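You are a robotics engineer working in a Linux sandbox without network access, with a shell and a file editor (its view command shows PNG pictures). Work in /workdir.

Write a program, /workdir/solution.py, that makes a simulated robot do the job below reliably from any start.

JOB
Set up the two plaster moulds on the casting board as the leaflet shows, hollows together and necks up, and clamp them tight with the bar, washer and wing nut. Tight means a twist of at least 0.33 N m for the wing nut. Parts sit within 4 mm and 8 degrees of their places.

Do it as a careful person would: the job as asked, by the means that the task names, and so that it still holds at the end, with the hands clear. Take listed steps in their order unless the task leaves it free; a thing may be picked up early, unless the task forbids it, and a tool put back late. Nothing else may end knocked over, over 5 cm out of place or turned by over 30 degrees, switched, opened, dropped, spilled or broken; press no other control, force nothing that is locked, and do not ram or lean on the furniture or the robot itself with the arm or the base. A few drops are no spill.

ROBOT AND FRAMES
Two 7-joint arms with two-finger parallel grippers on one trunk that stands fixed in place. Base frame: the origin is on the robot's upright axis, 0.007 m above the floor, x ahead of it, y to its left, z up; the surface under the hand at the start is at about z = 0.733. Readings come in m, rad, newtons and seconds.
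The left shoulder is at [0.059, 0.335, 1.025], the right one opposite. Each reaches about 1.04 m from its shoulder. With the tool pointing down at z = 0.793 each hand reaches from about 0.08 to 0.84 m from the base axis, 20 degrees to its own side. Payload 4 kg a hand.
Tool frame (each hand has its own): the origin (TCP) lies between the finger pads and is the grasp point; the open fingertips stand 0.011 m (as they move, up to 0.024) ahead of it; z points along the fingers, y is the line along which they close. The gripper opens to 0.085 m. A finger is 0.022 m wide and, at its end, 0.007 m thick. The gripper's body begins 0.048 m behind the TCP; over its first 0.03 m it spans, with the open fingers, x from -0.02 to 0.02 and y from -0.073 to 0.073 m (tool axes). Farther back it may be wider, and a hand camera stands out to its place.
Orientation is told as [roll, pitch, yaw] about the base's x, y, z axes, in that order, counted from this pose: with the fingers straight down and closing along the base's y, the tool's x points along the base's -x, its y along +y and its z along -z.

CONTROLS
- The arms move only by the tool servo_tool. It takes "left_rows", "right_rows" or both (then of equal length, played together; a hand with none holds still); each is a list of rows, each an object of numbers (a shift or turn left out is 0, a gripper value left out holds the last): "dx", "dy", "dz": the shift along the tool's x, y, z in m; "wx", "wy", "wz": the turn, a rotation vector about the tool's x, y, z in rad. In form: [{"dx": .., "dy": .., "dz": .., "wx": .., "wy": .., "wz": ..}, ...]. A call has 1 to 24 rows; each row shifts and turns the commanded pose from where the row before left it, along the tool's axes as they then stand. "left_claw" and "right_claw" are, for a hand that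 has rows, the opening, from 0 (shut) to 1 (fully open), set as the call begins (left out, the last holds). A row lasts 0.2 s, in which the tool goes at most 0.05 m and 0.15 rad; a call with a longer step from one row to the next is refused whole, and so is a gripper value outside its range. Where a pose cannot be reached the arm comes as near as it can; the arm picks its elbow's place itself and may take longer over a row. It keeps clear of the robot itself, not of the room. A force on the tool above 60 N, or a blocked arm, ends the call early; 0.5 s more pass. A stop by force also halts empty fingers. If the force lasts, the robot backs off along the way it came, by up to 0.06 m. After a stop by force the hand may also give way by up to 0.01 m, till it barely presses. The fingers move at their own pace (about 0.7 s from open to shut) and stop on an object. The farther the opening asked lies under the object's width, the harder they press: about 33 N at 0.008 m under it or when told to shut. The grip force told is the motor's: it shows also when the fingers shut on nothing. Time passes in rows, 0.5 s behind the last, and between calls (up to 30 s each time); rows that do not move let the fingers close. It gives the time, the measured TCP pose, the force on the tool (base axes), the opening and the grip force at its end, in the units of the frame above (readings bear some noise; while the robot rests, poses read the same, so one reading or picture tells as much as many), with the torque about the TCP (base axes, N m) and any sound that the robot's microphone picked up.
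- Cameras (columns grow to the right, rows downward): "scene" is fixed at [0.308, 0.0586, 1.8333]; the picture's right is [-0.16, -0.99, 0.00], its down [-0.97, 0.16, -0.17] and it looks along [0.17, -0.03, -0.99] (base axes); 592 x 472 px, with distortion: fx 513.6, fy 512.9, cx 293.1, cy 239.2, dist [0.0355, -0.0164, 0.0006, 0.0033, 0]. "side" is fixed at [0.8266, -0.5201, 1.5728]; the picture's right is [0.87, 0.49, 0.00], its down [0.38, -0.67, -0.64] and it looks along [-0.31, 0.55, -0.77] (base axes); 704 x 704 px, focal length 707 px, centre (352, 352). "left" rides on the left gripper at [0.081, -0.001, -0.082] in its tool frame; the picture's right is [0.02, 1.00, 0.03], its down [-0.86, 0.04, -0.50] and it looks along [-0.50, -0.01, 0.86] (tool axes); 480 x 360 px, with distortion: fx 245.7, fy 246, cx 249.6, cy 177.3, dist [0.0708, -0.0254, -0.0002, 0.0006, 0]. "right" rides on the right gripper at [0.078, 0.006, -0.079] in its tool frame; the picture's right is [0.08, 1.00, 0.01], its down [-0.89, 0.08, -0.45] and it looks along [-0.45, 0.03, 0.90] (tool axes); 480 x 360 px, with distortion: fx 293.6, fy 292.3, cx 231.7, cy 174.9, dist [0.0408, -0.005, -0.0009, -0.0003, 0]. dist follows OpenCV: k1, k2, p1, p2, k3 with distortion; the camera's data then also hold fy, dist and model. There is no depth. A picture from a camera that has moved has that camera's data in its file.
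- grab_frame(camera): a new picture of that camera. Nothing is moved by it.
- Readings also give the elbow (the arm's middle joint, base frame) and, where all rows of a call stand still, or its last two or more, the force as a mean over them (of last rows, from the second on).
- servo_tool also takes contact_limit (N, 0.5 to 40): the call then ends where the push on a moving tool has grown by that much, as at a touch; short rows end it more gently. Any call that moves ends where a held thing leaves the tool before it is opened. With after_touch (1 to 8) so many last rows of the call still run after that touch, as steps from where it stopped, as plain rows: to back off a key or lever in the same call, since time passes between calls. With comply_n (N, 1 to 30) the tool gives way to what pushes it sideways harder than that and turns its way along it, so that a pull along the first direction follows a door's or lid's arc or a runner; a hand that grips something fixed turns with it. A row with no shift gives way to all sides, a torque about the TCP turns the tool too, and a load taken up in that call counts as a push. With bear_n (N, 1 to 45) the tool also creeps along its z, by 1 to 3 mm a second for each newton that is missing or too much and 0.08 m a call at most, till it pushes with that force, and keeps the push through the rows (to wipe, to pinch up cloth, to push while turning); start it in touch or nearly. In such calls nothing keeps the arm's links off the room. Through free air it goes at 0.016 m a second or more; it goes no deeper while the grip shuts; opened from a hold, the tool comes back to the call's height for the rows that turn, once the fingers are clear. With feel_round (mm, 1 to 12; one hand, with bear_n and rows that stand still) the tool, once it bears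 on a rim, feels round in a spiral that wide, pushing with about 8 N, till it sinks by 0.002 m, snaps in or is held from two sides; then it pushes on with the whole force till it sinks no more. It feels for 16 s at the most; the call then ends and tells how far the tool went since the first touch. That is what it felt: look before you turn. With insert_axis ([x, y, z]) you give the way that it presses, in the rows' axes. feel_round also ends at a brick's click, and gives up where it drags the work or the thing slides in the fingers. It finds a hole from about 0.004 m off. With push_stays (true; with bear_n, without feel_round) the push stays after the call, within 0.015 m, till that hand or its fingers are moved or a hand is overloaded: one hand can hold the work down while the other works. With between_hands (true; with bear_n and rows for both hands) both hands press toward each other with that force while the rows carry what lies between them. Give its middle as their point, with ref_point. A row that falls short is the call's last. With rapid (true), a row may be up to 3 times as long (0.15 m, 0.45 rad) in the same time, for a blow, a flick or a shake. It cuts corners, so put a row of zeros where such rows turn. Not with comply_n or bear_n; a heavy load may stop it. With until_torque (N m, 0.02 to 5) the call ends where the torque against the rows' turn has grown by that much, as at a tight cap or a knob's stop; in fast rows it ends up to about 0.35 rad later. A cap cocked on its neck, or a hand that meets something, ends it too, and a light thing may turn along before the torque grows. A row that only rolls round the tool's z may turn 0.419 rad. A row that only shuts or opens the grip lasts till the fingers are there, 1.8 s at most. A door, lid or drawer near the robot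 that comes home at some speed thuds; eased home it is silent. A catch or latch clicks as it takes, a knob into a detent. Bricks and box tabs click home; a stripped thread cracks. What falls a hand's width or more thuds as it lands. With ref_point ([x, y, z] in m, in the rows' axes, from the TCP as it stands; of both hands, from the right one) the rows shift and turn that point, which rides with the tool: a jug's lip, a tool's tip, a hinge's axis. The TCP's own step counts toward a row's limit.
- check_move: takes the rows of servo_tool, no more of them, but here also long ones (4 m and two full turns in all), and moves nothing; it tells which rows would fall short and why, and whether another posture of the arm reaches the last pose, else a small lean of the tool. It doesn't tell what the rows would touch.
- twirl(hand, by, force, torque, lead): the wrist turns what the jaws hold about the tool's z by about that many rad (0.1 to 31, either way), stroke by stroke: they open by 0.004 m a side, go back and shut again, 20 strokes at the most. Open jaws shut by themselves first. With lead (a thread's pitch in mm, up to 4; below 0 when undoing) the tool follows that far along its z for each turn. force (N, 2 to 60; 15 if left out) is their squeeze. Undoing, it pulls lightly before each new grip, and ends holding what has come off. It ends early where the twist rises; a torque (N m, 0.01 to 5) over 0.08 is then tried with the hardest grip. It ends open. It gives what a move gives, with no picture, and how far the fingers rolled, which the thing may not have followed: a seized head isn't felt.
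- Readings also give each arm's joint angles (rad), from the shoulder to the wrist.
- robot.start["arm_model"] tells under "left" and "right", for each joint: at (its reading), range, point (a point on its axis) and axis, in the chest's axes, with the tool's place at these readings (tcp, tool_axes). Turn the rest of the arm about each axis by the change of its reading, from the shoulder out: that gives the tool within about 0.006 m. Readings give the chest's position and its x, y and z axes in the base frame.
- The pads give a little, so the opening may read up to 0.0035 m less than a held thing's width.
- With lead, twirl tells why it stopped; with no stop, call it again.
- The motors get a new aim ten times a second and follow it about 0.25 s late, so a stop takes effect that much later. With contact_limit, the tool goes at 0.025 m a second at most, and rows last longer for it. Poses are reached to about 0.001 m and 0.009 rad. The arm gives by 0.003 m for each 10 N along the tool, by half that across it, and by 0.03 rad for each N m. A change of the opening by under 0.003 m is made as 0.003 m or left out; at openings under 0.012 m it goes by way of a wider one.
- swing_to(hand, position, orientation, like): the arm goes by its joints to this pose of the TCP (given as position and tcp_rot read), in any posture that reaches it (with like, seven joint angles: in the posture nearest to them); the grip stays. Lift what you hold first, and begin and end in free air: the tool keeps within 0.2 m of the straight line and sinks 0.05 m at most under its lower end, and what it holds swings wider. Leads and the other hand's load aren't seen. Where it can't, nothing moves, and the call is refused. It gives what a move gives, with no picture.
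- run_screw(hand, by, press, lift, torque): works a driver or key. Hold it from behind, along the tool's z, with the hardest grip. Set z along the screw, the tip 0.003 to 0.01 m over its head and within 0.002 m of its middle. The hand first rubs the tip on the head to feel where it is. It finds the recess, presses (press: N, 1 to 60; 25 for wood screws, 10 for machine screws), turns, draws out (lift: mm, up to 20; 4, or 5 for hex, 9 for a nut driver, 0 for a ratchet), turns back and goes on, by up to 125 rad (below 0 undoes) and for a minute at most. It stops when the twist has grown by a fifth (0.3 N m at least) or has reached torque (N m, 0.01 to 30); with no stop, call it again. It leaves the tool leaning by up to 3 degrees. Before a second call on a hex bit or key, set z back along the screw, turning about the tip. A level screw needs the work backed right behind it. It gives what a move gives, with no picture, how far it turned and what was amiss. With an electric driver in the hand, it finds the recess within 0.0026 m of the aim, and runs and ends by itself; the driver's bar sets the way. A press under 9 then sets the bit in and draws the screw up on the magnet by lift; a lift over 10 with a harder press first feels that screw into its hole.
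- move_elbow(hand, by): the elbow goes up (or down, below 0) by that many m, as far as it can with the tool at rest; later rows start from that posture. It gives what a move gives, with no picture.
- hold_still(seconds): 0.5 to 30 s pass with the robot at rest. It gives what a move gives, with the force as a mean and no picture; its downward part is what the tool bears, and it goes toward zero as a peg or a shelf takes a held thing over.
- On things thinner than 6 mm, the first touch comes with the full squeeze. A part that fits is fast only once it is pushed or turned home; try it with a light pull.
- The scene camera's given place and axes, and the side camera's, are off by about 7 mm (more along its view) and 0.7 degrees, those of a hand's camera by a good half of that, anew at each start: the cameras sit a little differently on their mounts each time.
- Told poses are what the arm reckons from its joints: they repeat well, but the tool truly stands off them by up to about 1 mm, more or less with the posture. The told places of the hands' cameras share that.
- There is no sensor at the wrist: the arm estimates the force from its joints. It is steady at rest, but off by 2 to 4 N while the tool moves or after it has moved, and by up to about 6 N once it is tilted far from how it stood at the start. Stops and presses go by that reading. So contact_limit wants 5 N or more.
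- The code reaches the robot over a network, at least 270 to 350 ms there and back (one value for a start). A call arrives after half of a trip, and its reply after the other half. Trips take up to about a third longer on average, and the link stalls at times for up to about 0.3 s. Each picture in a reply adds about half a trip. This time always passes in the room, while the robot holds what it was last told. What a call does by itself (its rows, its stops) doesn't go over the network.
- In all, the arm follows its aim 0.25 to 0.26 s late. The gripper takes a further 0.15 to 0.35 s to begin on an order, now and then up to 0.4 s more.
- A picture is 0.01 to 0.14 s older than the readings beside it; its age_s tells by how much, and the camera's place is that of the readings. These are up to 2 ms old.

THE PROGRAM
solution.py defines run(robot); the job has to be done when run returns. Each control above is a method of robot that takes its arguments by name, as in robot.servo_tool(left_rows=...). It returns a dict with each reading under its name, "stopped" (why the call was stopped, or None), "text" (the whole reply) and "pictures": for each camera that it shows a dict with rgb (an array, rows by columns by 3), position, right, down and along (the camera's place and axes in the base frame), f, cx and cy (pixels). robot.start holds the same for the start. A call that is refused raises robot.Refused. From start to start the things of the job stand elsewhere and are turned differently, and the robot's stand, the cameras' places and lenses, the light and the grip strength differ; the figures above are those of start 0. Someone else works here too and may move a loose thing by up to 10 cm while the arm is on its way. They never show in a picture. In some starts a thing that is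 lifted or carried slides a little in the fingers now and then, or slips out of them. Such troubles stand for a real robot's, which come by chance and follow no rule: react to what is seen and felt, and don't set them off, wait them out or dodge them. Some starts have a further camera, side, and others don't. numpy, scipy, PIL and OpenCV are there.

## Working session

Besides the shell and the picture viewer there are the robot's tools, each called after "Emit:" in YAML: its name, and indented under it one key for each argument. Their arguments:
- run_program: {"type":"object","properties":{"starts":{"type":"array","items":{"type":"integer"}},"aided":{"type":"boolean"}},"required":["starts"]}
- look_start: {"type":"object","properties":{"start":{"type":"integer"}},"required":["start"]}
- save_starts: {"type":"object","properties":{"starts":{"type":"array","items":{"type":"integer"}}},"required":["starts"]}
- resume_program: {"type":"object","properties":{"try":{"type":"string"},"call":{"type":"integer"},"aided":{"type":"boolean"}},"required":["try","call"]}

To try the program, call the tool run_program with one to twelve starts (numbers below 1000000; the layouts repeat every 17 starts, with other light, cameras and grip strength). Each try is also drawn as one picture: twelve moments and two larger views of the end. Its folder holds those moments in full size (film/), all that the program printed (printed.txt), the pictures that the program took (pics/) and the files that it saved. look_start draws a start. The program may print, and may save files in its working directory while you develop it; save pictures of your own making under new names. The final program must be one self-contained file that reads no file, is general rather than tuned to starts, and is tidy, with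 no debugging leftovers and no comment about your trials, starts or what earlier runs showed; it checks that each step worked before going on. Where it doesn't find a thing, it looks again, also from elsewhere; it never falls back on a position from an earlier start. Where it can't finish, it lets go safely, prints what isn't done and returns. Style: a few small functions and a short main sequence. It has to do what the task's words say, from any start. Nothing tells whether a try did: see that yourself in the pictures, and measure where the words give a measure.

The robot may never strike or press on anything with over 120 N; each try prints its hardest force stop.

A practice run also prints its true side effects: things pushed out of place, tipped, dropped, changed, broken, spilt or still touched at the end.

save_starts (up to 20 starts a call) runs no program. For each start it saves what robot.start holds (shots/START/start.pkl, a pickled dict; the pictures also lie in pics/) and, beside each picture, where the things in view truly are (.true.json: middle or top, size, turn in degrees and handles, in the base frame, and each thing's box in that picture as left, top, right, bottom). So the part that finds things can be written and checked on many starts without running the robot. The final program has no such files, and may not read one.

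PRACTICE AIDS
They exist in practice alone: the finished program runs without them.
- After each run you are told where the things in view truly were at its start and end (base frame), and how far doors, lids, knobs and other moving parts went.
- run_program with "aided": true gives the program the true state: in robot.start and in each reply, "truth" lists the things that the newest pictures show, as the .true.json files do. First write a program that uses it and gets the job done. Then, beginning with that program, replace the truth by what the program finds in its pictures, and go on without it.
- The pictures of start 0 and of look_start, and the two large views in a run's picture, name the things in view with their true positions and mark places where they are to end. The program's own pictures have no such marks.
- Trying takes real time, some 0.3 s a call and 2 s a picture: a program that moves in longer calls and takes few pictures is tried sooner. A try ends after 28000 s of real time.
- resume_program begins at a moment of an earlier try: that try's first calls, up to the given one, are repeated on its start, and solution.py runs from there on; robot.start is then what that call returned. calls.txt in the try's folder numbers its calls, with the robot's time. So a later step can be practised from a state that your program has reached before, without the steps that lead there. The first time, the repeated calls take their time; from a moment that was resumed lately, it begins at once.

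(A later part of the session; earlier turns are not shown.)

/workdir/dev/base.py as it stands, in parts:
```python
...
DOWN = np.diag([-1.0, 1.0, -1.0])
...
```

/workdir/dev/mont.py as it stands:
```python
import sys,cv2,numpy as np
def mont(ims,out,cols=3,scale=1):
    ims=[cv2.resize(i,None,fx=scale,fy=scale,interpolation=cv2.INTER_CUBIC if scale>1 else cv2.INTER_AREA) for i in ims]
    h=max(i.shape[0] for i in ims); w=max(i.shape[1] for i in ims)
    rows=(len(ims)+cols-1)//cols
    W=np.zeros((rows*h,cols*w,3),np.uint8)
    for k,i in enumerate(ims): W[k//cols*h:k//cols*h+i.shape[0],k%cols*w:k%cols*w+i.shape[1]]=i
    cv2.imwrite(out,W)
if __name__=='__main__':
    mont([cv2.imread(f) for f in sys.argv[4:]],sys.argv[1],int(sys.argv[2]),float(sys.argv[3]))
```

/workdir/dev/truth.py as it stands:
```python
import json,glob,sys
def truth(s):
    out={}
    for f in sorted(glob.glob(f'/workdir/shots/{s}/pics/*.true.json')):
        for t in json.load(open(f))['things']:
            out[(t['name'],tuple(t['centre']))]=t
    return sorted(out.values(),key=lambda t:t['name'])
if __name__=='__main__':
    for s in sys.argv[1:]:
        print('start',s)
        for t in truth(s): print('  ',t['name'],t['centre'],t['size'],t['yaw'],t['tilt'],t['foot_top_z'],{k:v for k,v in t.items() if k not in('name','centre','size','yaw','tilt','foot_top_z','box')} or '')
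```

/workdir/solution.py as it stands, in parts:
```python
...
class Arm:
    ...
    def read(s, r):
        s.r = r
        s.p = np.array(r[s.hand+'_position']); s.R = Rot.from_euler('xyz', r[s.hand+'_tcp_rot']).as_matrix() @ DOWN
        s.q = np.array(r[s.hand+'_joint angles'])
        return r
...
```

```bash
cd /workdir; python3 dev/truth.py 17 34 18 22| cut -c1-100; python3 - <<'E'
import pickle,glob,numpy as np,sys
sys.path.insert(0,'dev')
from base import *
from truth import truth
np.set_printoptions(precision=3,suppress=True,linewidth=200)
for s in sorted(int(f.split('/')[1]) for f in glob.glob('shots/*/start.pkl')):
    S=pickle.load(open(f'shots/{s}/start.pkl','rb'))
    o=[s,'side' in S['pictures']]
    for h in ('left','right'):
        R=Rot.from_euler('xyz',S[h+'_tcp_rot']).as_matrix()@DOWN; P=S['pictures'][h]
        o+=[R.T@(P['position']-S[h+'_position']),(R.T@P['along'])[:2].round(2),round(P['f'])]
    T=truth(s)
    o+=[[t['tilt'] for t in T if t['tilt']], [t['size'][0] for t in T if t['name']=='casting board']]
    print(*o)
E
```

```text
start 17
   casting board [0.628, 0.045, 0.816] [0.243, 0.114, 0.167] 54.0 0 [0.733, 0.899] 
   clamp bar [0.429, 0.02, 0.739] [0.186, 0.04, 0.013] -122.0 0 [0.733, 0.746] 
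   leaflet [0.862, -0.09, 0.865] [0.42, 0.193, 0.265] -92.0 0 [0.733, 0.998] 
   mould collar [0.481, -0.316, 0.749] [0.072, 0.051, 0.033] -130.0 0 [0.733, 0.766] 
   mould collar [0.68, -0.29, 0.749] [0.072, 0.051, 0.033] 92.0 0 [0.733, 0.766] 
   mould foot [0.7, 0.25, 0.745] [0.072, 0.051, 0.025] 121.0 0 [0.733, 0.757] 
   mould foot [0.689, 0.389, 0.745] [0.072, 0.051, 0.025] -75.0 0 [0.733, 0.757] 
   mould half [0.45, 0.307, 0.773] [0.036, 0.051, 0.081] -9.0 0 [0.733, 0.813] 
   mould half [0.539, 0.383, 0.773] [0.036, 0.051, 0.081] -81.0 0 [0.733, 0.813] 
   mould half [0.406, -0.235, 0.773] [0.036, 0.051, 0.081] 92.0 0 [0.733, 0.813] 
   mould half [0.584, -0.304, 0.773] [0.036, 0.051, 0.081] 91.0 0 [0.733, 0.813] 
   thrust washer [0.56, -0.185, 0.737] [0.027, 0.025, 0.009] -123.0 0 [0.733, 0.741] 
   wing nut [0.409, 0.249, 0.739] [0.043, 0.018, 0.022] -34.0 115 [0.726, 0.752] 
start 34
   casting board [0.628, 0.045, 0.816] [0.243, 0.114, 0.167] 54.0 0 [0.733, 0.899] 
   clamp bar [0.429, 0.02, 0.739] [0.186, 0.04, 0.013] -122.0 0 [0.733, 0.746] 
   mould collar [0.481, -0.316, 0.749] [0.072, 0.051, 0.033] -130.0 0 [0.733, 0.766] 
   mould collar [0.68, -0.29, 0.749] [0.072, 0.051, 0.033] 92.0 0 [0.733, 0.766] 
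   mould foot [0.7, 0.25, 0.745] [0.072, 0.051, 0.025] 121.0 0 [0.733, 0.757] 
   mould foot [0.689, 0.389, 0.745] [0.072, 0.051, 0.025] -75.0 0 [0.733, 0.757] 
   mould half [0.45, 0.307, 0.773] [0.036, 0.051, 0.081] -9.0 0 [0.733, 0.813] 
   mould half [0.539, 0.383, 0.773] [0.036, 0.051, 0.081] -81.0 0 [0.733, 0.813] 
   mould half [0.406, -0.235, 0.773] [0.036, 0.051, 0.081] 92.0 0 [0.733, 0.813] 
   mould half [0.584, -0.304, 0.773] [0.036, 0.051, 0.081] 91.0 0 [0.733, 0.813] 
   thrust washer [0.56, -0.185, 0.737] [0.027, 0.025, 0.009] -123.0 0 [0.733, 0.741] 
   wing nut [0.409, 0.249, 0.739] [0.043, 0.018, 0.022] -34.0 115 [0.726, 0.752] 
start 18
   casting board [0.556, 0.094, 0.831] [0.238, 0.111, 0.163] -94.0 0 [0.749, 0.912] 
   clamp bar [0.43, 0.083, 0.756] [0.182, 0.039, 0.013] -97.0 0 [0.749, 0.762] 
   mould collar [0.494, 0.275, 0.765] [0.071, 0.05, 0.033] -109.0 0 [0.749, 0.782] 
   mould collar [0.514, -0.248, 0.765] [0.071, 0.05, 0.033] -64.0 0 [0.749, 0.782] 
   mould foot [0.567, 0.399, 0.761] [0.071, 0.05, 0.024] -141.0 0 [0.749, 0.773] 
   mould foot [0.744, -0.178, 0.761] [0.071, 0.05, 0.024] -155.0 0 [0.749, 0.773] 
   mould half [0.388, 0.243, 0.789] [0.035, 0.05, 0.079] 48.0 0 [0.749, 0.828] 
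   mould half [0.691, 0.181, 0.789] [0.035, 0.05, 0.079] 142.0 0 [0.749, 0.828] 
   mould half [0.41, -0.086, 0.789] [0.035, 0.05, 0.079] -8.0 0 [0.749, 0.828] 
   mould half [0.528, -0.081, 0.789] [0.035, 0.05, 0.079] -172.0 0 [0.749, 0.828] 
   thrust washer [0.707, 0.016, 0.753] [0.026, 0.025, 0.008] 77.0 0 [0.749, 0.758] 
   wing nut [0.741, -0.05, 0.756] [0.042, 0.018, 0.022] -121.0 115 [0.743, 0.768] 
start 22
   casting board [0.483, 0.185, 0.819] [0.239, 0.112, 0.164] -174.0 0 [0.737, 0.901] 
   clamp bar [0.429, -0.061, 0.743] [0.183, 0.039, 0.013] 163.0 0 [0.737, 0.75] 
   leaflet [0.792, 0.143, 0.87] [0.42, 0.193, 0.265] -91.0 0 [0.737, 1.002] 
   mould collar [0.569, 0.327, 0.753] [0.071, 0.05, 0.033] -7.0 0 [0.737, 0.77] 
   mould collar [0.495, -0.27, 0.753] [0.071, 0.05, 0.033] -26.0 0 [0.737, 0.77] 
   mould foot [0.328, 0.347, 0.749] [0.071, 0.05, 0.024] 39.0 0 [0.737, 0.761] 
   mould foot [0.459, -0.173, 0.749] [0.071, 0.05, 0.024] -68.0 0 [0.737, 0.761] 
   mould half [0.443, 0.06, 0.777] [0.035, 0.05, 0.08] -154.0 0 [0.737, 0.817] 
   mould half [0.299, 0.246, 0.777] [0.035, 0.05, 0.08] -140.0 0 [0.737, 0.817] 
   mould half [0.547, -0.142, 0.777] [0.035, 0.05, 0.08] -144.0 0 [0.737, 0.817] 
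   mould half [0.604, 0.073, 0.777] [0.035, 0.05, 0.08] -3.0 0 [0.737, 0.817] 
   thrust washer [0.484, 0.421, 0.741] [0.026, 0.025, 0.008] -36.0 0 [0.737, 0.745] 
   wing nut [0.504, 0.067, 0.743] [0.043, 0.018, 0.022] -90.0 115 [0.731, 0.756] 
0 True [ 0.081 -0.002 -0.081] [-0.5  -0.01] 246 [ 0.078  0.005 -0.079] [-0.45  0.03] 294 [115] [0.243]
1 True [ 0.086 -0.004 -0.082] [-0.47  0.02] 266 [ 0.082 -0.004 -0.081] [-0.42 -0.02] 307 [115] [0.238]
2 True [ 0.083 -0.    -0.077] [-0.38 -0.01] 291 [ 0.076  0.004 -0.081] [-0.46 -0.03] 254 [115] [0.239]
3 True [ 0.08  -0.007 -0.084] [-0.36 -0.06] 300 [ 0.082 -0.    -0.081] [-0.46  0.  ] 303 [115] [0.248]
4 True [ 0.084 -0.004 -0.083] [-0.36  0.02] 308 [ 0.081  0.002 -0.08 ] [-0.5   0.05] 298 [115] [0.248]
5 True [ 0.075  0.    -0.077] [-0.48 -0.02] 263 [ 0.079  0.005 -0.082] [-0.37 -0.07] 316 [115] [0.239]
6 True [ 0.078 -0.001 -0.08 ] [-0.5  -0.02] 278 [ 0.085 -0.    -0.081] [-0.44 -0.02] 241 [115] [0.248]
7 True [ 0.082 -0.004 -0.083] [-0.35 -0.04] 283 [ 0.075  0.    -0.081] [-0.48 -0.05] 285 [115] [0.245]
8 True [ 0.076 -0.006 -0.079] [-0.36  0.07] 295 [ 0.077  0.004 -0.081] [-0.4   0.06] 288 [115] [0.238]
9 True [ 0.085 -0.005 -0.083] [-0.4  -0.03] 304 [ 0.081 -0.006 -0.084] [-0.45 -0.03] 264 [115] [0.257]
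10 True [ 0.077 -0.001 -0.078] [-0.49 -0.  ] 319 [ 0.079 -0.007 -0.083] [-0.49 -0.03] 241 [115] [0.272]
11 True [ 0.085 -0.006 -0.083] [-0.49  0.  ] 301 [ 0.077  0.002 -0.085] [-0.39  0.07] 304 [115] [0.26]
12 True [ 0.078  0.001 -0.077] [-0.36 -0.05] 251 [ 0.083 -0.001 -0.085] [-0.36  0.02] 286 [115] [0.261]
13 True [ 0.079  0.    -0.079] [-0.43  0.  ] 285 [ 0.076  0.004 -0.079] [-0.43  0.02] 314 [115] [0.237]
14 True [ 0.086 -0.002 -0.082] [-0.44 -0.  ] 280 [ 0.08  -0.002 -0.083] [-0.4  -0.07] 285 [115] [0.271]
15 True [ 0.082 -0.003 -0.078] [-0.47 -0.01] 305 [ 0.076  0.004 -0.08 ] [-0.45 -0.06] 300 [115] [0.253]
16 True [ 0.078  0.005 -0.083] [-0.37 -0.03] 301 [ 0.084  0.005 -0.084] [-0.5  -0.01] 309 [115] [0.265]
17 True [ 0.075 -0.004 -0.077] [-0.45  0.05] 282 [ 0.086 -0.003 -0.085] [-0.37  0.  ] 298 [115] [0.243]
18 True [ 0.079  0.003 -0.077] [-0.5  -0.07] 271 [ 0.077  0.005 -0.083] [-0.49  0.01] 274 [115] [0.238]
22 True [ 0.085  0.003 -0.081] [-0.38  0.03] 282 [ 0.078 -0.001 -0.079] [-0.35 -0.05] 313 [115] [0.239]
27 True [ 0.076 -0.003 -0.079] [-0.36  0.  ] 247 [ 0.079 -0.006 -0.078] [-0.47  0.03] 246 [115] [0.272]
31 True [ 0.084 -0.    -0.083] [-0.36  0.03] 310 [ 0.083 -0.    -0.079] [-0.44  0.05] 306 [115] [0.271]
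32 True [ 0.076  0.004 -0.078] [-0.47  0.03] 279 [ 0.084  0.001 -0.082] [-0.45 -0.05] 293 [115] [0.253]
34 True [ 0.079 -0.001 -0.08 ] [-0.41 -0.04] 300 [ 0.08  -0.003 -0.085] [-0.5   0.05] 272 [115] [0.243]
35 True [ 0.078 -0.    -0.077] [-0.38 -0.03] 262 [ 0.08  -0.007 -0.079] [-0.49  0.03] 274 [115] [0.238]
39 True [ 0.082 -0.003 -0.084] [-0.42 -0.06] 272 [ 0.081 -0.003 -0.079] [-0.47  0.03] 306 [115] [0.239]
44 True [ 0.079  0.004 -0.08 ] [-0.39  0.01] 296 [ 0.082 -0.007 -0.078] [-0.46 -0.04] 306 [115] [0.272]
48 True [ 0.077  0.    -0.08 ] [-0.38 -0.05] 309 [ 0.082 -0.001 -0.085] [-0.44 -0.01] 266 [115] [0.271]
51 True [ 0.078 -0.005 -0.078] [-0.41  0.01] 257 [ 0.081 -0.006 -0.085] [-0.49  0.05] 276 [115] [0.243]
1000 True [ 0.083 -0.004 -0.082] [-0.47 -0.02] 235 [ 0.084  0.003 -0.082] [-0.49 -0.07] 290 [115] [0.271]
2001 True [ 0.078 -0.005 -0.08 ] [-0.44  0.05] 265 [ 0.082  0.003 -0.081] [-0.46  0.07] 300 [115] [0.261]
3002 True [ 0.081 -0.006 -0.082] [-0.5   0.03] 262 [ 0.085 -0.002 -0.085] [-0.38 -0.01] 271 [115] [0.272]
40003 True [ 0.08   0.001 -0.084] [-0.42  0.04] 304 [ 0.084 -0.003 -0.08 ] [-0.41  0.06] 285 [115] [0.239]
50004 True [ 0.077 -0.005 -0.081] [-0.35 -0.04] 310 [ 0.086  0.001 -0.085] [-0.44 -0.04] 271 [115] [0.245]
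600005 True [ 0.082  0.    -0.082] [-0.47  0.07] 289 [ 0.075  0.005 -0.079] [-0.47  0.02] 278 [115] [0.245]
700006 True [ 0.078 -0.004 -0.079] [-0.4   0.02] 302 [ 0.082 -0.005 -0.082] [-0.39 -0.05] 305 [115] [0.271]
800007 True [ 0.079 -0.004 -0.079] [-0.38 -0.  ] 310 [ 0.077  0.005 -0.078] [-0.36 -0.06] 301 [115] [0.248]
```

```bash
cd /workdir; cat > dev/base.py <<'E'
import numpy as np, cv2, pickle
from scipy.spatial.transform import Rotation as Rot
DOWN = np.diag([-1.0, 1.0, -1.0])
def rz(a): return Rot.from_rotvec([0,0,a]).as_matrix()
def ry(a): return Rot.from_rotvec([0,a,0]).as_matrix()
def rx(a): return Rot.from_rotvec([a,0,0]).as_matrix()
def unit(v): return v/np.linalg.norm(v)
def wrap(a): return (a+np.pi)%(2*np.pi)-np.pi
class Arm:
    def __init__(s, robot, hand):
        s.robot, s.hand = robot, hand
        s.side = 1 if hand=='left' else -1
        s.sh = np.array([0.059,0.335*s.side,1.025])
        s.read(robot.start)
    def read(s, r):
        s.r = r
        s.p = np.array(r[s.hand+'_position']); s.R = Rot.from_euler('xyz', r[s.hand+'_tcp_rot']).as_matrix() @ DOWN
        s.q = np.array(r[s.hand+'_joint angles'])
        return r
    def span(s,p,R): return np.linalg.norm(p-0.3095*R[:,2]-s.sh)
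    def twist(s,p,R):
        w = p-0.3095*R[:,2]-s.sh; d=min(np.linalg.norm(w),0.73); u=unit(w)
        a=(0.4208**2-0.3143**2+d*d)/(2*d); up=unit(np.array([0,0,1.])-u*u[2])
        f=R.T@((d-a)*u-np.sqrt(max(0.4208**2-a*a,0))*up)
        return np.arctan2(f[1],f[0])
    def rows(s, p, R, step=0.045, turn=0.14):
        p=np.array(p,float)
        now=-s.side*s.q[6]; now+=wrap(s.twist(s.p,s.R)-now)
        tilt=np.cross(s.R[:,2],R[:,2]); n=np.linalg.norm(tilt)
        tilt=tilt/max(n,1e-9)*np.arctan2(n,s.R[:,2]@R[:,2])
        M=(Rot.from_rotvec(tilt).as_matrix()@s.R).T@R; roll=np.arctan2(M[1,0],M[0,0])
        def at(t,roll): return s.p+t*(p-s.p), Rot.from_rotvec(tilt*t).as_matrix()@s.R@rz(roll*t)
        tw=np.unwrap([now]+[s.twist(*at(t,roll)) for t in np.linspace(0,1,9)])[-1]
        if abs(tw)>np.pi+(0.2 if abs(roll)<0.2 else 0): roll+=2*np.pi*np.sign(tw)
        n=max(1,int(np.ceil(max(np.linalg.norm(p-s.p)/step,np.hypot(np.linalg.norm(tilt),roll)/turn))))
        P=[at(i/n,roll) for i in range(n+1)]
        return [dict(zip(['dx','dy','dz','wx','wy','wz'], map(float,[*(a[1].T@(b[0]-a[0])),*Rot.from_matrix(a[1].T@b[1]).as_rotvec()]))) for a,b in zip(P,P[1:])]
    def send(s, rows, claw=None, **kw):
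        for i in range(0, len(rows), 24):
            a = {s.hand+'_rows': rows[i:i+24], **kw}
            if claw is not None: a[s.hand+'_claw'] = claw
            r = s.read(s.robot.servo_tool(**a))
            if r['stopped']: print('stopped', r['stopped']); break
            if 'out of reach' in r['text']: print([l for l in r['text'].split('\n') if 'out of reach' in l])
        return r
    def go(s, p, R=None, claw=None, step=0.045, **kw):
        return s.send(s.rows(p, s.R if R is None else R, step), claw, **kw)
E
cat dev/base.py > solution.py; cat >> solution.py <<'E'
def run(robot):
    np.set_printoptions(precision=4,suppress=True,linewidth=200)
    A = {h:Arm(robot,h) for h in ('left','right')}
    shots=[]
    def shot(a,tag,cam=None):
        r = a.read(robot.grab_frame(camera=cam or a.hand)); shots.append(dict(hand=cam or a.hand, p=a.p, R=a.R, pic=r['pictures'][cam or a.hand], tag=tag, opening=r[a.hand+'_opening'], q=a.q, truth=r['truth']))
        return r
    def park(a):
        a.go([*a.p[:2],1.02]); a.go([0.25,0.62*a.side,1.02], rz(-a.side*np.pi/2)@DOWN)
    for a in A.values(): park(a)
    T = shot(a,'scene','scene')['truth']; shot(a,'side','side')
    B=[t for t in T if t['name']=='casting board'][0]; z0=B['foot_top_z'][0]
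    for a in A.values():
        for t in T:
            c=np.array(t['centre'])
            if t['name']=='leaflet' or (t is not B and c[1]*a.side<0): continue
            top=t['foot_top_z'][1]
            h={'casting board':top+0.04,'mould half':top+0.035}.get(t['name'],z0+0.11)
            first=True
            for k in (-2.4,-0.8,0.8,2.4):
                az=np.arctan2(c[1]-a.sh[1],c[0]-a.sh[0])+np.pi+k
                R=rz(az)@DOWN; p=np.array([c[0],c[1],h])
                if c[0]>0.66 and abs(k)<1: continue
                if first: a.go([*a.p[:2],z0+0.22]); a.go([*p[:2],z0+0.22],R); first=False
                a.go(p,R); shot(a,t['name']); print(t['name'],k,(a.p-p)*1000,a.q,a.r[a.hand+'_elbow'])
                if t['name'] in('wing nut','thrust washer','mould foot','mould collar','clamp bar'):
                    a.go([*p[:2],top+0.025]); shot(a,t['name']); a.go(p)
        a.go([*a.p[:2],z0+0.22]); a.go([0.5,0.1*a.side,z0+0.22],rz(np.pi)@DOWN)
        p0=a.p
        for row in [{}]*3+[{'dx':0.0002}]*8+[{'dx':-0.0002}]*8+[{'dy':0.0005}]*4+[{'dz':0.005}]*3+[{'dz':-0.005}]*3:
            r=a.send([row]); print(row,(a.p-p0)*1000,r[a.hand+'_tcp_rot'],r[a.hand+'_wrist_force'],r[a.hand+'_ft_torque'])
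        a.go([0.62,-0.05,1.0],ry(-0.6)@DOWN)
        for c in (1,0.8,0.6,0.4,0.2,0):
            r=a.send([{}]*2,claw=c); shot(a,'claw'); print(c,r[a.hand+'_opening'],r[a.hand+'_grasp_force'])
        a.send([{}],claw=1)
        park(a)
    pickle.dump(shots, open('shots.pkl','wb'))
E
```

```text
(no output)
```

Emit:
run_program:
  starts: [4]
  aided: true

```text
start 4: the program crashed; ended at 20 s after 7 calls; force stops 0; side effects: none; picture: runs/004_start4/film.png
truly, at the start (base frame, m): casting board middle [0.511, -0.024, 0.817], turned -79.0 degrees; mould foot middle [0.399, 0.314, 0.745], turned 155.0 degrees; mould collar middle [0.533, 0.302, 0.749], turned -13.0 degrees; mould half middle [0.483, 0.217, 0.773], turned 37.0 degrees; mould half middle [0.685, -0.002, 0.773], turned -95.0 degrees; mould foot middle [0.502, -0.36, 0.745], turned -30.0 degrees; mould collar middle [0.402, -0.394, 0.749], turned 105.0 degrees; mould half middle [0.446, -0.246, 0.773], turned 12.0 degrees; mould half middle [0.556, -0.224, 0.773], turned 174.0 degrees; clamp bar middle [0.35, -0.028, 0.739], turned 85.0 degrees; thrust washer middle [0.458, 0.153, 0.736], turned 80.0 degrees; wing nut middle [0.64, 0.083, 0.739], turned 67.0 degrees
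truly, at the end (base frame, m): casting board middle [0.511, -0.024, 0.817], turned -79.0 degrees; mould foot middle [0.399, 0.314, 0.745], turned 155.0 degrees; mould collar middle [0.533, 0.302, 0.749], turned -13.0 degrees; mould half middle [0.483, 0.217, 0.773], turned 37.0 degrees; mould half middle [0.685, -0.002, 0.773], turned -95.0 degrees; mould foot middle [0.502, -0.36, 0.745], turned -30.0 degrees; mould collar middle [0.402, -0.394, 0.749], turned 105.0 degrees; mould half middle [0.446, -0.246, 0.773], turned 12.0 degrees; mould half middle [0.556, -0.224, 0.773], turned 174.0 degrees; clamp bar middle [0.35, -0.028, 0.739], turned 85.0 degrees; thrust washer middle [0.458, 0.153, 0.736], turned 80.0 degrees; wing nut middle [0.64, 0.083, 0.739], turned 67.0 degrees
Traceback (most recent call last):
  File "solution.py", line 58, in run
    T = shot(a,'scene','scene')['truth']; shot(a,'side','side')
        ~~~~^^^^^^^^^^^^^^^^^^^
  File "solution.py", line 53, in shot
    r = a.read(robot.grab_frame(camera=cam or a.hand)); shots.append(dict(hand=cam or a.hand, p=a.p, R=a.R, pic=r['pictures'][cam or a.hand], tag=tag, opening=r[a.hand+'_opening'], q=a.q, truth=r['truth']))
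  File "solution.py", line 17, in read
    s.p = np.array(r[s.hand+'_position']); s.R = Rot.from_euler('xyz', r[s.hand+'_tcp_rot']).as_matrix() @ DOWN
                   ~^^^^^^^^^^^^^^^^^^^^
KeyError: 'right_position'
```

```bash
cd /workdir; python3 - <<'E'
s=open('solution.py').read()
s=s.replace("r = a.read(robot.grab_frame(camera=cam or a.hand));","r = robot.grab_frame(camera=cam or a.hand);").replace("opening=r[a.hand+'_opening'], q","opening=a.r[a.hand+'_opening'], q")
open('solution.py','w').write(s)
E
```

```text
(no output)
```

Emit:
run_program:
  starts: [4]
  aided: true

```text
start 4: the program ran to its end; ended at 540 s after 327 calls; force stops 0; side effects: none; picture: runs/005_start4/film.png
truly, at the start (base frame, m): casting board middle [0.511, -0.024, 0.817], turned -79.0 degrees; mould foot middle [0.399, 0.314, 0.745], turned 155.0 degrees; mould collar middle [0.533, 0.302, 0.749], turned -13.0 degrees; mould half middle [0.483, 0.217, 0.773], turned 37.0 degrees; mould half middle [0.685, -0.002, 0.773], turned -95.0 degrees; mould foot middle [0.502, -0.36, 0.745], turned -30.0 degrees; mould collar middle [0.402, -0.394, 0.749], turned 105.0 degrees; mould half middle [0.446, -0.246, 0.773], turned 12.0 degrees; mould half middle [0.556, -0.224, 0.773], turned 174.0 degrees; clamp bar middle [0.35, -0.028, 0.739], turned 85.0 degrees; thrust washer middle [0.458, 0.153, 0.736], turned 80.0 degrees; wing nut middle [0.64, 0.083, 0.739], turned 67.0 degrees
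truly, at the end (base frame, m): casting board middle [0.511, -0.024, 0.817], turned -79.0 degrees; mould foot middle [0.399, 0.314, 0.745], turned 155.0 degrees; mould collar middle [0.533, 0.302, 0.749], turned -13.0 degrees; mould half middle [0.483, 0.217, 0.773], turned 37.0 degrees; mould half middle [0.686, -0.004, 0.773], turned -95.0 degrees; mould foot middle [0.502, -0.36, 0.745], turned -30.0 degrees; mould collar middle [0.402, -0.394, 0.749], turned 105.0 degrees; mould half middle [0.446, -0.246, 0.773], turned 12.0 degrees; mould half middle [0.556, -0.224, 0.773], turned 174.0 degrees; clamp bar middle [0.35, -0.028, 0.739], turned 85.0 degrees; thrust washer middle [0.458, 0.153, 0.736], turned 80.0 degrees; wing nut middle [0.64, 0.083, 0.739], turned 67.0 degrees
 [-0.1 -0.1 -0.2] [-0.002, -0.003, -3.14] [-0.3, 1.1, 0.6] [-0.22, 0.27, 0.09]
{'dx': 0.0002} [-0.1 -0.1 -0.2] [-0.002, -0.003, -3.14] [-0.2, 1.1, 0.8] [-0.22, 0.28, 0.1]
{'dx': 0.0002} [-0.1 -0.1 -0.2] [-0.002, -0.003, -3.14] [0.0, 1.1, 0.8] [-0.23, 0.31, 0.09]
{'dx': 0.0002} [ 0.  -0.1 -0.2] [-0.002, -0.003, -3.14] [-0.3, 1.1, 0.7] [-0.24, 0.27, 0.1]
{'dx': 0.0002} [ 1.   0.3 -0.3] [-0.002, -0.003, -3.14] [-0.6, -1.0, -0.7] [0.14, 0.08, 0.02]
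{'dx': 0.0002} [ 1.   0.3 -0.3] [-0.002, -0.003, -3.14] [-0.6, -1.0, -0.7] [0.13, 0.09, 0.02]
{'dx': 0.0002} [ 1.   0.3 -0.3] [-0.002, -0.003, -3.14] [-0.5, -1.0, -0.7] [0.13, 0.1, 0.02]
{'dx': 0.0002} [ 1.   0.3 -0.3] [-0.002, -0.003, -3.14] [-0.5, -0.9, -0.5] [0.12, 0.09, 0.02]
{'dx': -0.0002} [ 1.   0.3 -0.3] [-0.002, -0.003, -3.14] [-0.6, -1.0, -0.6] [0.13, 0.08, 0.02]
{'dx': -0.0002} [ 1.   0.3 -0.3] [-0.002, -0.003, -3.14] [-0.2, -1.1, -0.7] [0.14, 0.13, 0.02]
{'dx': -0.0002} [ 1.   0.3 -0.3] [-0.002, -0.003, -3.14] [-0.5, -1.2, -0.5] [0.15, 0.09, 0.02]
{'dx': -0.0002} [ 1.   0.3 -0.3] [-0.002, -0.003, -3.14] [-0.6, -1.2, -0.5] [0.16, 0.09, 0.02]
{'dx': -0.0002} [-0.3  0.1 -0.2] [-0.002, -0.003, -3.14] [0.1, -0.7, 1.3] [0.07, 0.08, -0.12]
{'dx': -0.0002} [-0.3  0.1 -0.2] [-0.002, -0.003, -3.14] [-0.1, -0.5, 1.5] [0.04, 0.05, -0.12]
{'dx': -0.0002} [-0.3  0.1 -0.2] [-0.002, -0.003, -3.14] [0.0, -0.8, 1.3] [0.08, 0.07, -0.12]
{'dx': -0.0002} [-0.3  0.1 -0.2] [-0.002, -0.003, -3.14] [0.0, -0.5, 1.2] [0.05, 0.07, -0.12]
{'dy': 0.0005} [-0.3  0.1 -0.2] [-0.002, -0.003, -3.14] [0.1, -0.7, 1.5] [0.06, 0.07, -0.12]
{'dy': 0.0005} [-0.1 -0.9 -0.6] [-0.002, -0.003, -3.14] [0.8, -0.2, 0.5] [-0.05, 0.08, 0.09]
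{'dy': 0.0005} [-0.1 -0.8 -0.5] [-0.002, -0.003, -3.14] [0.7, 0.0, 0.6] [-0.08, 0.07, 0.09]
{'dy': 0.0005} [ 0.  -1.9 -0.2] [-0.002, -0.003, -3.14] [-0.4, 0.7, 0.8] [-0.1, 0.01, 0.08]
{'dz': 0.005} [-0.9 -2.2 -5.1] [0.0, -0.003, -3.14] [0.6, 1.3, 0.9] [-0.09, 0.18, 0.17]
{'dz': 0.005} [ -0.5  -1.9 -10.2] [-0.002, -0.003, -3.14] [-0.3, 1.2, -1.0] [-0.16, 0.26, -0.03]
{'dz': 0.005} [ -0.6  -1.9 -15.4] [0.0, -0.003, -3.138] [0.8, 0.8, 2.9] [-0.08, 0.27, -0.08]
{'dz': -0.005} [ -0.5  -2.4 -10.4] [-0.002, -0.003, -3.14] [-0.7, 0.4, 0.5] [-0.09, 0.09, 0.01]
{'dz': -0.005} [-0.8 -2.  -4.8] [-0.002, -0.003, -3.14] [0.4, 0.5, 0.6] [0.01, 0.31, 0.07]
{'dz': -0.005} [-0.4 -1.8 -0.1] [-0.002, -0.003, -3.14] [0.6, 0.5, 0.7] [-0.14, -0.05, -0.09]
1 0.0853 0.0
0.8 0.0683 0.1
0.6 0.0513 0.2
0.4 0.0343 0.1
0.2 0.0173 0.1
0 0.0 25.0
```

```bash
cd /workdir; cat $(ls -d runs/* | tail -1)/printed.txt | cut -c1-190
```

```text
casting board -2.4 [-0.2 -0.1 -0.2] [ 0.394  0.777 -0.565  1.152  0.396  1.316  2.15 ] [0.332, 0.224, 1.327]
casting board -0.8 [ 0.1 -0.1 -0.1] [ 0.564  0.721 -0.197  1.157  0.133  1.278  0.719] [0.2972, 0.1871, 1.342]
casting board 0.8 [-0.4 -0.4  0.2] [ 0.752  0.705  0.175  1.175 -0.117  1.271 -0.714] [0.2631, 0.1471, 1.3451]
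casting board 2.4 [-0.1 -0.5 -0.1] [ 0.946  0.742  0.567  1.185 -0.38   1.312 -2.135] [0.2331, 0.1008, 1.3331]
mould foot -2.4 [-0.4  0.  -0.6] [-0.106  0.414 -0.185  2.142  0.12   0.6    2.295] [0.2257, 0.3532, 1.4111]
mould foot -0.8 [ 0.3 -0.5 -1.2] [ 0.255  0.41   0.274  2.152 -0.192  0.607  1.016] [0.2251, 0.293, 1.4099]
mould foot 0.8 [-0.4 -0.6 -0.8] [ 0.592  0.471  0.73   2.168 -0.503  0.677 -0.25 ] [0.225, 0.2269, 1.398]
mould foot 2.4 [ 0.1  0.  -1.6] [ 0.852  0.649  1.175  2.176 -0.819  0.871 -1.499] [0.238, 0.141, 1.356]
mould collar -2.4 [1.  0.6 1. ] [ 0.124  0.618  0.108  1.707 -0.091  0.819  2.491] [0.3031, 0.305, 1.367]
mould collar -0.8 [ 0.3 -0.3 -0.3] [ 0.407  0.667  0.543  1.716 -0.422  0.881  1.185] [0.3039, 0.232, 1.3539]
mould collar 0.8 [-0.4 -0.1  0.1] [ 0.632  0.787  0.951  1.728 -0.738  1.03  -0.145] [0.3081, 0.1581, 1.3182]
mould collar 2.4 [ 0.  -0.4  0.2] [ 0.764  0.97   1.288  1.737 -0.991  1.239 -1.553] [0.32, 0.0942, 1.2571]
mould half -2.4 [-0.5  0.6  0.3] [ 0.391  0.548  0.192  1.826 -0.138  0.785  2.541] [0.2661, 0.2512, 1.3832]
mould half -0.8 [ 0.3 -0.8  0. ] [ 0.677  0.604  0.618  1.833 -0.45   0.853  1.227] [0.253, 0.1841, 1.3689]
mould half 0.8 [0.3 0.5 0.3] [ 0.908  0.735  1.028  1.857 -0.761  0.995 -0.075] [0.2429, 0.1102, 1.333]
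mould half 2.4 [-0.1  0.   0.7] [ 1.035  0.96   1.382  1.847 -1.     1.264 -1.466] [0.2471, 0.0359, 1.2611]
thrust washer -2.4 [-1.1  0.5 -0.2] [ 0.588  0.56   0.248  1.845 -0.188  0.764  2.59 ] [0.2502, 0.21, 1.38]
thrust washer -0.8 [ 0.7 -0.2 -0.3] [ 0.878  0.632  0.689  1.855 -0.527  0.845  1.302] [0.226, 0.1411, 1.3619]
thrust washer 0.8 [-0.2 -0.8 -0.6] [ 1.098  0.792  1.098  1.862 -0.829  1.035 -0.024] [0.206, 0.063, 1.316]
thrust washer 2.4 [-1.  -0.2  0.3] [ 1.203  0.998  1.41   1.869 -1.045  1.278 -1.433] [0.1981, 0.0011, 1.2482]
wing nut -2.4 [0.3 0.4 0.4] [ 0.531  0.948  0.309  1.033 -0.269  1.194  2.56 ] [0.3589, 0.1611, 1.2691]
wing nut -0.8 [ 0.  -1.   0.7] [ 0.665  0.995  0.639  1.04  -0.553  1.262  1.11 ] [0.343, 0.116, 1.251]
wing nut 0.8 [-0.1 -0.2 -0.4] [ 0.763  1.07   0.934  1.045 -0.805  1.36  -0.365] [0.3342, 0.0791, 1.2221]
wing nut 2.4 [0.1 0.9 0.2] [ 0.827  1.161  1.192  1.051 -1.026  1.475 -1.874] [0.3299, 0.0509, 1.1871]
{} [ 0.9  0.1 -0.1] [0.0, 0.0, -3.138] [-1.2, 2.8, -1.2] [-0.26, -0.19, -0.21]
{} [0.9 0.1 0. ] [0.0, 0.0, -3.138] [-1.2, 2.7, -1.3] [-0.26, -0.2, -0.21]
{} [0.9 0.1 0. ] [0.0, 0.0, -3.138] [-1.2, 2.7, -1.3] [-0.26, -0.18, -0.22]
{'dx': 0.0002} [0.9 0.1 0. ] [0.0, 0.0, -3.138] [-1.2, 2.7, -1.2] [-0.26, -0.2, -0.22]
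{'dx': 0.0002} [0.9 0.1 0. ] [0.0, 0.0, -3.138] [-1.2, 2.5, -1.2] [-0.25, -0.19, -0.21]
{'dx': 0.0002} [0.9 0.1 0. ] [0.0, 0.0, -3.138] [-1.1, 2.7, -1.1] [-0.25, -0.19, -0.22]
{'dx': 0.0002} [0.9 0.1 0. ] [0.0, 0.0, -3.138] [-1.3, 2.6, -1.1] [-0.26, -0.2, -0.22]
{'dx': 0.0002} [2.  0.1 0. ] [0.0, 0.0, -3.138] [-1.3, 2.3, -1.7] [-0.23, -0.29, -0.02]
{'dx': 0.0002} [ 1.9  0.  -0.1] [0.0, 0.0, -3.138] [-1.2, 2.5, -1.7] [-0.25, -0.27, -0.02]
{'dx': 0.0002} [ 1.9  0.  -0.1] [0.0, 0.0, -3.138] [-1.3, 2.4, -1.8] [-0.25, -0.27, -0.04]
{'dx': 0.0002} [ 1.9  0.  -0.1] [0.0, 0.0, -3.138] [-1.2, 2.4, -1.7] [-0.24, -0.27, -0.02]
{'dx': -0.0002} [ 1.9  0.  -0.1] [0.0, 0.0, -3.138] [-1.3, 2.4, -1.8] [-0.25, -0.27, -0.01]
{'dx': -0.0002} [ 1.9  0.  -0.1] [0.0, 0.0, -3.138] [-1.3, 2.4, -1.7] [-0.23, -0.28, -0.02]
{'dx': -0.0002} [ 1.9  0.  -0.1] [0.0, 0.0, -3.138] [-1.4, 2.4, -1.7] [-0.25, -0.28, -0.03]
{'dx': -0.0002} [ 1.9  0.1 -0.1] [0.0, 0.0, -3.138] [-1.3, 2.4, -1.8] [-0.24, -0.28, -0.01]
{'dx': -0.0002} [0.7 0.1 0.1] [0.0, 0.0, -3.138] [-1.5, 1.3, -0.7] [-0.06, -0.32, -0.11]
{'dx': -0.0002} [0.8 0.1 0.1] [0.0, 0.0, -3.138] [-1.5, 1.3, -0.7] [-0.07, -0.3, -0.11]
{'dx': -0.0002} [0.8 0.1 0.1] [0.0, 0.0, -3.138] [-1.5, 1.2, -0.6] [-0.07, -0.31, -0.11]
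{'dx': -0.0002} [0.8 0.1 0.1] [0.0, 0.0, -3.138] [-1.4, 1.4, -0.5] [-0.08, -0.3, -0.1]
{'dy': 0.0005} [0.8 0.1 0.1] [0.0, 0.0, -3.138] [-1.5, 1.3, -0.5] [-0.08, -0.3, -0.11]
{'dy': 0.0005} [ 1.  -1.2 -0.1] [0.0, 0.0, -3.138] [-1.3, 1.9, -2.2] [-0.12, -0.17, 0.11]
{'dy': 0.0005} [ 1.  -1.1 -0.2] [0.0, 0.0, -3.138] [-1.2, 1.8, -2.3] [-0.07, -0.16, 0.12]
{'dy': 0.0005} [ 1.2 -2.1  0. ] [0.0, 0.0, -3.138] [-1.6, 1.5, 0.2] [-0.09, -0.3, 0.1]
{'dz': 0.005} [ 0.8 -1.7 -4.9] [0.0, -0.002, -3.138] [-1.1, -0.7, -1.6] [0.21, -0.25, 0.07]
{'dz': 0.005} [ 1.  -2.  -9.4] [0.0, 0.0, -3.138] [-0.1, -1.1, -1.0] [0.17, -0.01, 0.06]
{'dz': 0.005} [  0.1  -1.6 -15. ] [0.0, 0.0, -3.138] [-1.2, 0.6, -1.6] [-0.12, -0.43, -0.05]
{'dz': -0.005} [  0.2  -1.8 -10.2] [0.0, 0.0, -3.14] [-2.7, 1.0, -1.9] [-0.3, -0.32, -0.02]
{'dz': -0.005} [ 0.4 -1.3 -5.2] [0.0, 0.0, -3.138] [0.5, 0.0, -1.0] [-0.05, 0.12, -0.03]
{'dz': -0.005} [ 0.3 -1.5  0.7] [0.0, 0.0, -3.138] [-1.4, 0.4, -1.4] [0.18, -0.31, -0.06]
1 0.0853 0.0
0.8 0.0683 0.0
0.6 0.0513 0.0
0.4 0.0343 0.1
0.2 0.0173 0.0
0 0.0 24.8
casting board -2.4 [0.  0.4 0.1] [ 0.278  0.723 -0.613  1.274  0.412  1.271 -2.688] [0.3269, -0.261, 1.3431]
casting board -0.8 [ 0.2  1.5 -0.6] [ 0.131  0.846 -0.986  1.265  0.688  1.375 -1.274] [0.37, -0.298, 1.3081]
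casting board 0.8 [ 0.4 -0.9  1.3] [ 0.049  0.986 -1.304  1.269  0.937  1.52   0.187] [0.408, -0.3231, 1.262]
casting board 2.4 [-0.1  0.  -0.2] [ 0.038  1.127 -1.546  1.265  1.136  1.679  1.681] [0.437, -0.3268, 1.2109]
['right hand out of reach, approached as far as the arm can: row 11 (row 11: joint 4 at its end (1 is at the shoulder); short by 0.004 m and 0.07 rad)']
mould half -2.4 [-0.6  0.2 -0.3] [ 0.358  1.269 -0.799  0.419  0.754  1.571 -2.564] [0.438, -0.1971, 1.1541]
mould half 2.4 [0.2 0.2 0.5] [ 0.325  1.314 -1.114  0.422  1.052  1.621  2.187] [0.447, -0.209, 1.1369]
['right hand out of reach, approached as far as the arm can: row 3 (row 3: joint 4 at its end (1 is at the shoulder); short by 0.023 m and 0.0 rad)']
mould foot -2.4 [-0.7  0.1  0.1] [-0.136  0.572 -0.094  1.81   0.073  0.764 -2.447] [0.2849, -0.3661, 1.379]
mould foot -0.8 [-0.2  0.5  0.5] [-0.424  0.641 -0.541  1.798  0.44   0.826 -1.192] [0.2839, -0.4381, 1.364]
mould foot 0.8 [0.1 0.2 0.2] [-0.653  0.794 -0.946  1.789  0.77   0.979  0.133] [0.2911, -0.5158, 1.3229]
mould foot 2.4 [ 0.6 -0.2  0.2] [-0.771  1.011 -1.29   1.778  1.04   1.225  1.518] [0.3059, -0.584, 1.253]
mould collar -2.4 [-0.3 -0.8  0.3] [-0.407  0.435 -0.279  2.114  0.197  0.62  -2.578] [0.219, -0.405, 1.407]
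mould collar -0.8 [-0.9  0.6 -0.4] [-0.707  0.527 -0.714  2.105  0.545  0.7   -1.335] [0.2139, -0.4701, 1.3911]
mould collar 0.8 [ 0.4  0.  -0.2] [-0.949  0.735 -1.14   2.098  0.885  0.906 -0.079] [0.214, -0.561, 1.3411]
mould collar 2.4 [ 0.4 -0.2  0.4] [-1.035  1.009 -1.464  2.091  1.105  1.216  1.288] [0.231, -0.6391, 1.2541]
mould half -2.4 [ 0.3 -0.3 -0.3] [-0.084  0.517 -0.408  1.951  0.297  0.733 -2.672] [0.264, -0.3529, 1.3918]
mould half -0.8 [ 0.4 -0.4  0.1] [-0.353  0.635 -0.827  1.943  0.627  0.843 -1.388] [0.2881, -0.422, 1.366]
mould half 0.8 [-0.1 -0.7  0.3] [-0.539  0.859 -1.229  1.944  0.948  1.072 -0.087] [0.3251, -0.4999, 1.304]
mould half 2.4 [0.2 0.9 0.1] [-0.579  1.103 -1.511  1.936  1.145  1.356  1.33 ] [0.3659, -0.5439, 1.22]
mould half -2.4 [-0.5  0.2  0.2] [-0.002  0.702 -0.353  1.566  0.29   0.925 -2.627] [0.3298, -0.3359, 1.3482]
mould half -0.8 [-0.2 -0.2  0.2] [-0.223  0.81  -0.752  1.55   0.607  1.031 -1.276] [0.3522, -0.4041, 1.3178]
mould half 0.8 [-0.2  0.1  0. ] [-0.365  0.972 -1.11   1.552  0.915  1.204  0.106] [0.3781, -0.4609, 1.267]
mould half 2.4 [-0.2  0.2  0.1] [-0.421  1.138 -1.374  1.55   1.131  1.4    1.571] [0.402, -0.4941, 1.2069]
clamp bar -2.4 [-1.  -0.8 -0.3] [ 0.487  0.578 -0.452  1.888  0.354  0.752 -2.721] [0.264, -0.2289, 1.3789]
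clamp bar -0.8 [-0.2  0.4  0.3] [ 0.274  0.688 -0.808  1.873  0.653  0.869 -1.398] [0.3158, -0.2659, 1.353]
clamp bar 0.8 [ 0.2 -0.6  0.1] [ 0.098  0.892 -1.185  1.874  0.956  1.084 -0.066] [0.383, -0.3071, 1.2939]
clamp bar 2.4 [-1.   0.   0.1] [ 0.044  1.121 -1.471  1.871  1.161  1.353  1.365] [0.436, -0.3249, 1.2132]
{} [-0.1 -0.1 -0.2] [-0.002, -0.003, -3.14] [-0.2, 1.1, 0.8] [-0.22, 0.28, 0.1]
{} [-0.1 -0.1 -0.2] [-0.002, -0.003, -3.14] [-0.3, 1.0, 0.7] [-0.21, 0.27, 0.1]
{} [-0.1 -0.1 -0.2] [-0.002, -0.003, -3.14] [-0.3, 0.8, 0.6] [-0.18, 0.26, 0.1]
{'dx': 0.0002} [-0.1 -0.1 -0.2] [-0.002, -0.003, -3.14] [-0.3, 1.1, 0.6] [-0.22, 0.27, 0.09]
{'dx': 0.0002} [-0.1 -0.1 -0.2] [-0.002, -0.003, -3.14] [-0.2, 1.1, 0.8] [-0.22, 0.28, 0.1]
{'dx': 0.0002} [-0.1 -0.1 -0.2] [-0.002, -0.003, -3.14] [0.0, 1.1, 0.8] [-0.23, 0.31, 0.09]
{'dx': 0.0002} [ 0.  -0.1 -0.2] [-0.002, -0.003, -3.14] [-0.3, 1.1, 0.7] [-0.24, 0.27, 0.1]
{'dx': 0.0002} [ 1.   0.3 -0.3] [-0.002, -0.003, -3.14] [-0.6, -1.0, -0.7] [0.14, 0.08, 0.02]
{'dx': 0.0002} [ 1.   0.3 -0.3] [-0.002, -0.003, -3.14] [-0.6, -1.0, -0.7] [0.13, 0.09, 0.02]
{'dx': 0.0002} [ 1.   0.3 -0.3] [-0.002, -0.003, -3.14] [-0.5, -1.0, -0.7] [0.13, 0.1, 0.02]
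{'dx': 0.0002} [ 1.   0.3 -0.3] [-0.002, -0.003, -3.14] [-0.5, -0.9, -0.5] [0.12, 0.09, 0.02]
{'dx': -0.0002} [ 1.   0.3 -0.3] [-0.002, -0.003, -3.14] [-0.6, -1.0, -0.6] [0.13, 0.08, 0.02]
{'dx': -0.0002} [ 1.   0.3 -0.3] [-0.002, -0.003, -3.14] [-0.2, -1.1, -0.7] [0.14, 0.13, 0.02]
{'dx': -0.0002} [ 1.   0.3 -0.3] [-0.002, -0.003, -3.14] [-0.5, -1.2, -0.5] [0.15, 0.09, 0.02]
{'dx': -0.0002} [ 1.   0.3 -0.3] [-0.002, -0.003, -3.14] [-0.6, -1.2, -0.5] [0.16, 0.09, 0.02]
{'dx': -0.0002} [-0.3  0.1 -0.2] [-0.002, -0.003, -3.14] [0.1, -0.7, 1.3] [0.07, 0.08, -0.12]
{'dx': -0.0002} [-0.3  0.1 -0.2] [-0.002, -0.003, -3.14] [-0.1, -0.5, 1.5] [0.04, 0.05, -0.12]
{'dx': -0.0002} [-0.3  0.1 -0.2] [-0.002, -0.003, -3.14] [0.0, -0.8, 1.3] [0.08, 0.07, -0.12]
{'dx': -0.0002} [-0.3  0.1 -0.2] [-0.002, -0.003, -3.14] [0.0, -0.5, 1.2] [0.05, 0.07, -0.12]
{'dy': 0.0005} [-0.3  0.1 -0.2] [-0.002, -0.003, -3.14] [0.1, -0.7, 1.5] [0.06, 0.07, -0.12]
{'dy': 0.0005} [-0.1 -0.9 -0.6] [-0.002, -0.003, -3.14] [0.8, -0.2, 0.5] [-0.05, 0.08, 0.09]
{'dy': 0.0005} [-0.1 -0.8 -0.5] [-0.002, -0.003, -3.14] [0.7, 0.0, 0.6] [-0.08, 0.07, 0.09]
{'dy': 0.0005} [ 0.  -1.9 -0.2] [-0.002, -0.003, -3.14] [-0.4, 0.7, 0.8] [-0.1, 0.01, 0.08]
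{'dz': 0.005} [-0.9 -2.2 -5.1] [0.0, -0.003, -3.14] [0.6, 1.3, 0.9] [-0.09, 0.18, 0.17]
{'dz': 0.005} [ -0.5  -1.9 -10.2] [-0.002, -0.003, -3.14] [-0.3, 1.2, -1.0] [-0.16, 0.26, -0.03]
{'dz': 0.005} [ -0.6  -1.9 -15.4] [0.0, -0.003, -3.138] [0.8, 0.8, 2.9] [-0.08, 0.27, -0.08]
{'dz': -0.005} [ -0.5  -2.4 -10.4] [-0.002, -0.003, -3.14] [-0.7, 0.4, 0.5] [-0.09, 0.09, 0.01]
{'dz': -0.005} [-0.8 -2.  -4.8] [-0.002, -0.003, -3.14] [0.4, 0.5, 0.6] [0.01, 0.31, 0.07]
{'dz': -0.005} [-0.4 -1.8 -0.1] [-0.002, -0.003, -3.14] [0.6, 0.5, 0.7] [-0.14, -0.05, -0.09]
1 0.0853 0.0
0.8 0.0683 0.1
0.6 0.0513 0.2
0.4 0.0343 0.1
0.2 0.0173 0.1
0 0.0 25.0
```

```bash
cd /workdir
cat > dev/cam.py <<'E'
import numpy as np
def project(P, X):
    X=np.atleast_2d(X)-P['position']; c=np.stack([X@P['right'],X@P['down'],X@P['along']],1)
    x,y=c[:,0]/c[:,2],c[:,1]/c[:,2]; k1,k2,p1,p2,_=P.get('dist',np.zeros(5)); r=x*x+y*y; g=1+k1*r+k2*r*r
    return np.stack([P['f']*(x*g+2*p1*x*y+p2*(r+2*x*x))+P['cx'],P.get('fy',P['f'])*(y*g+p1*(r+2*y*y)+2*p2*x*y)+P['cy']],1)
E
python3 - <<'E'
import pickle,sys,cv2,numpy as np
sys.path.insert(0,'dev')
from mont import mont
from cam import project
from truth import truth
s=pickle.load(open('runs/005_start4/shots.pkl','rb'))
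T=truth(4)
def crop(x,c,r,size=300):
    u=project(x['pic'],c)[0]; return cv2.resize(cv2.getRectSubPix(np.ascontiguousarray(x['pic']['rgb'][:,:,::-1]),(2*r,2*r),tuple(u)),(size,size),interpolation=cv2.INTER_CUBIC)
ims=[]
for n in('wing nut','thrust washer'):
    c=[t for t in T if t['name']==n][0]['centre']
    ims+=[crop(x,c,60) for x in s if x['tag']==n][1::2]+[crop(s[0],c,20)]
for x in [x for x in s if x['tag']=='casting board'][3:8]: ims.append(crop(x,[0.511,-0.024,0.885],50))
for n in('mould foot','mould half'):
  for x in [x for x in s if x['tag']==n][1::2 if n!='mould half' else 1][:5]: ims.append(crop(x,[*x['p'][:2],0.75 if n=='mould foot' else 0.78],100))
mont(ims,'pics/a.png',5,1)
E
```

```text
(no output)
```

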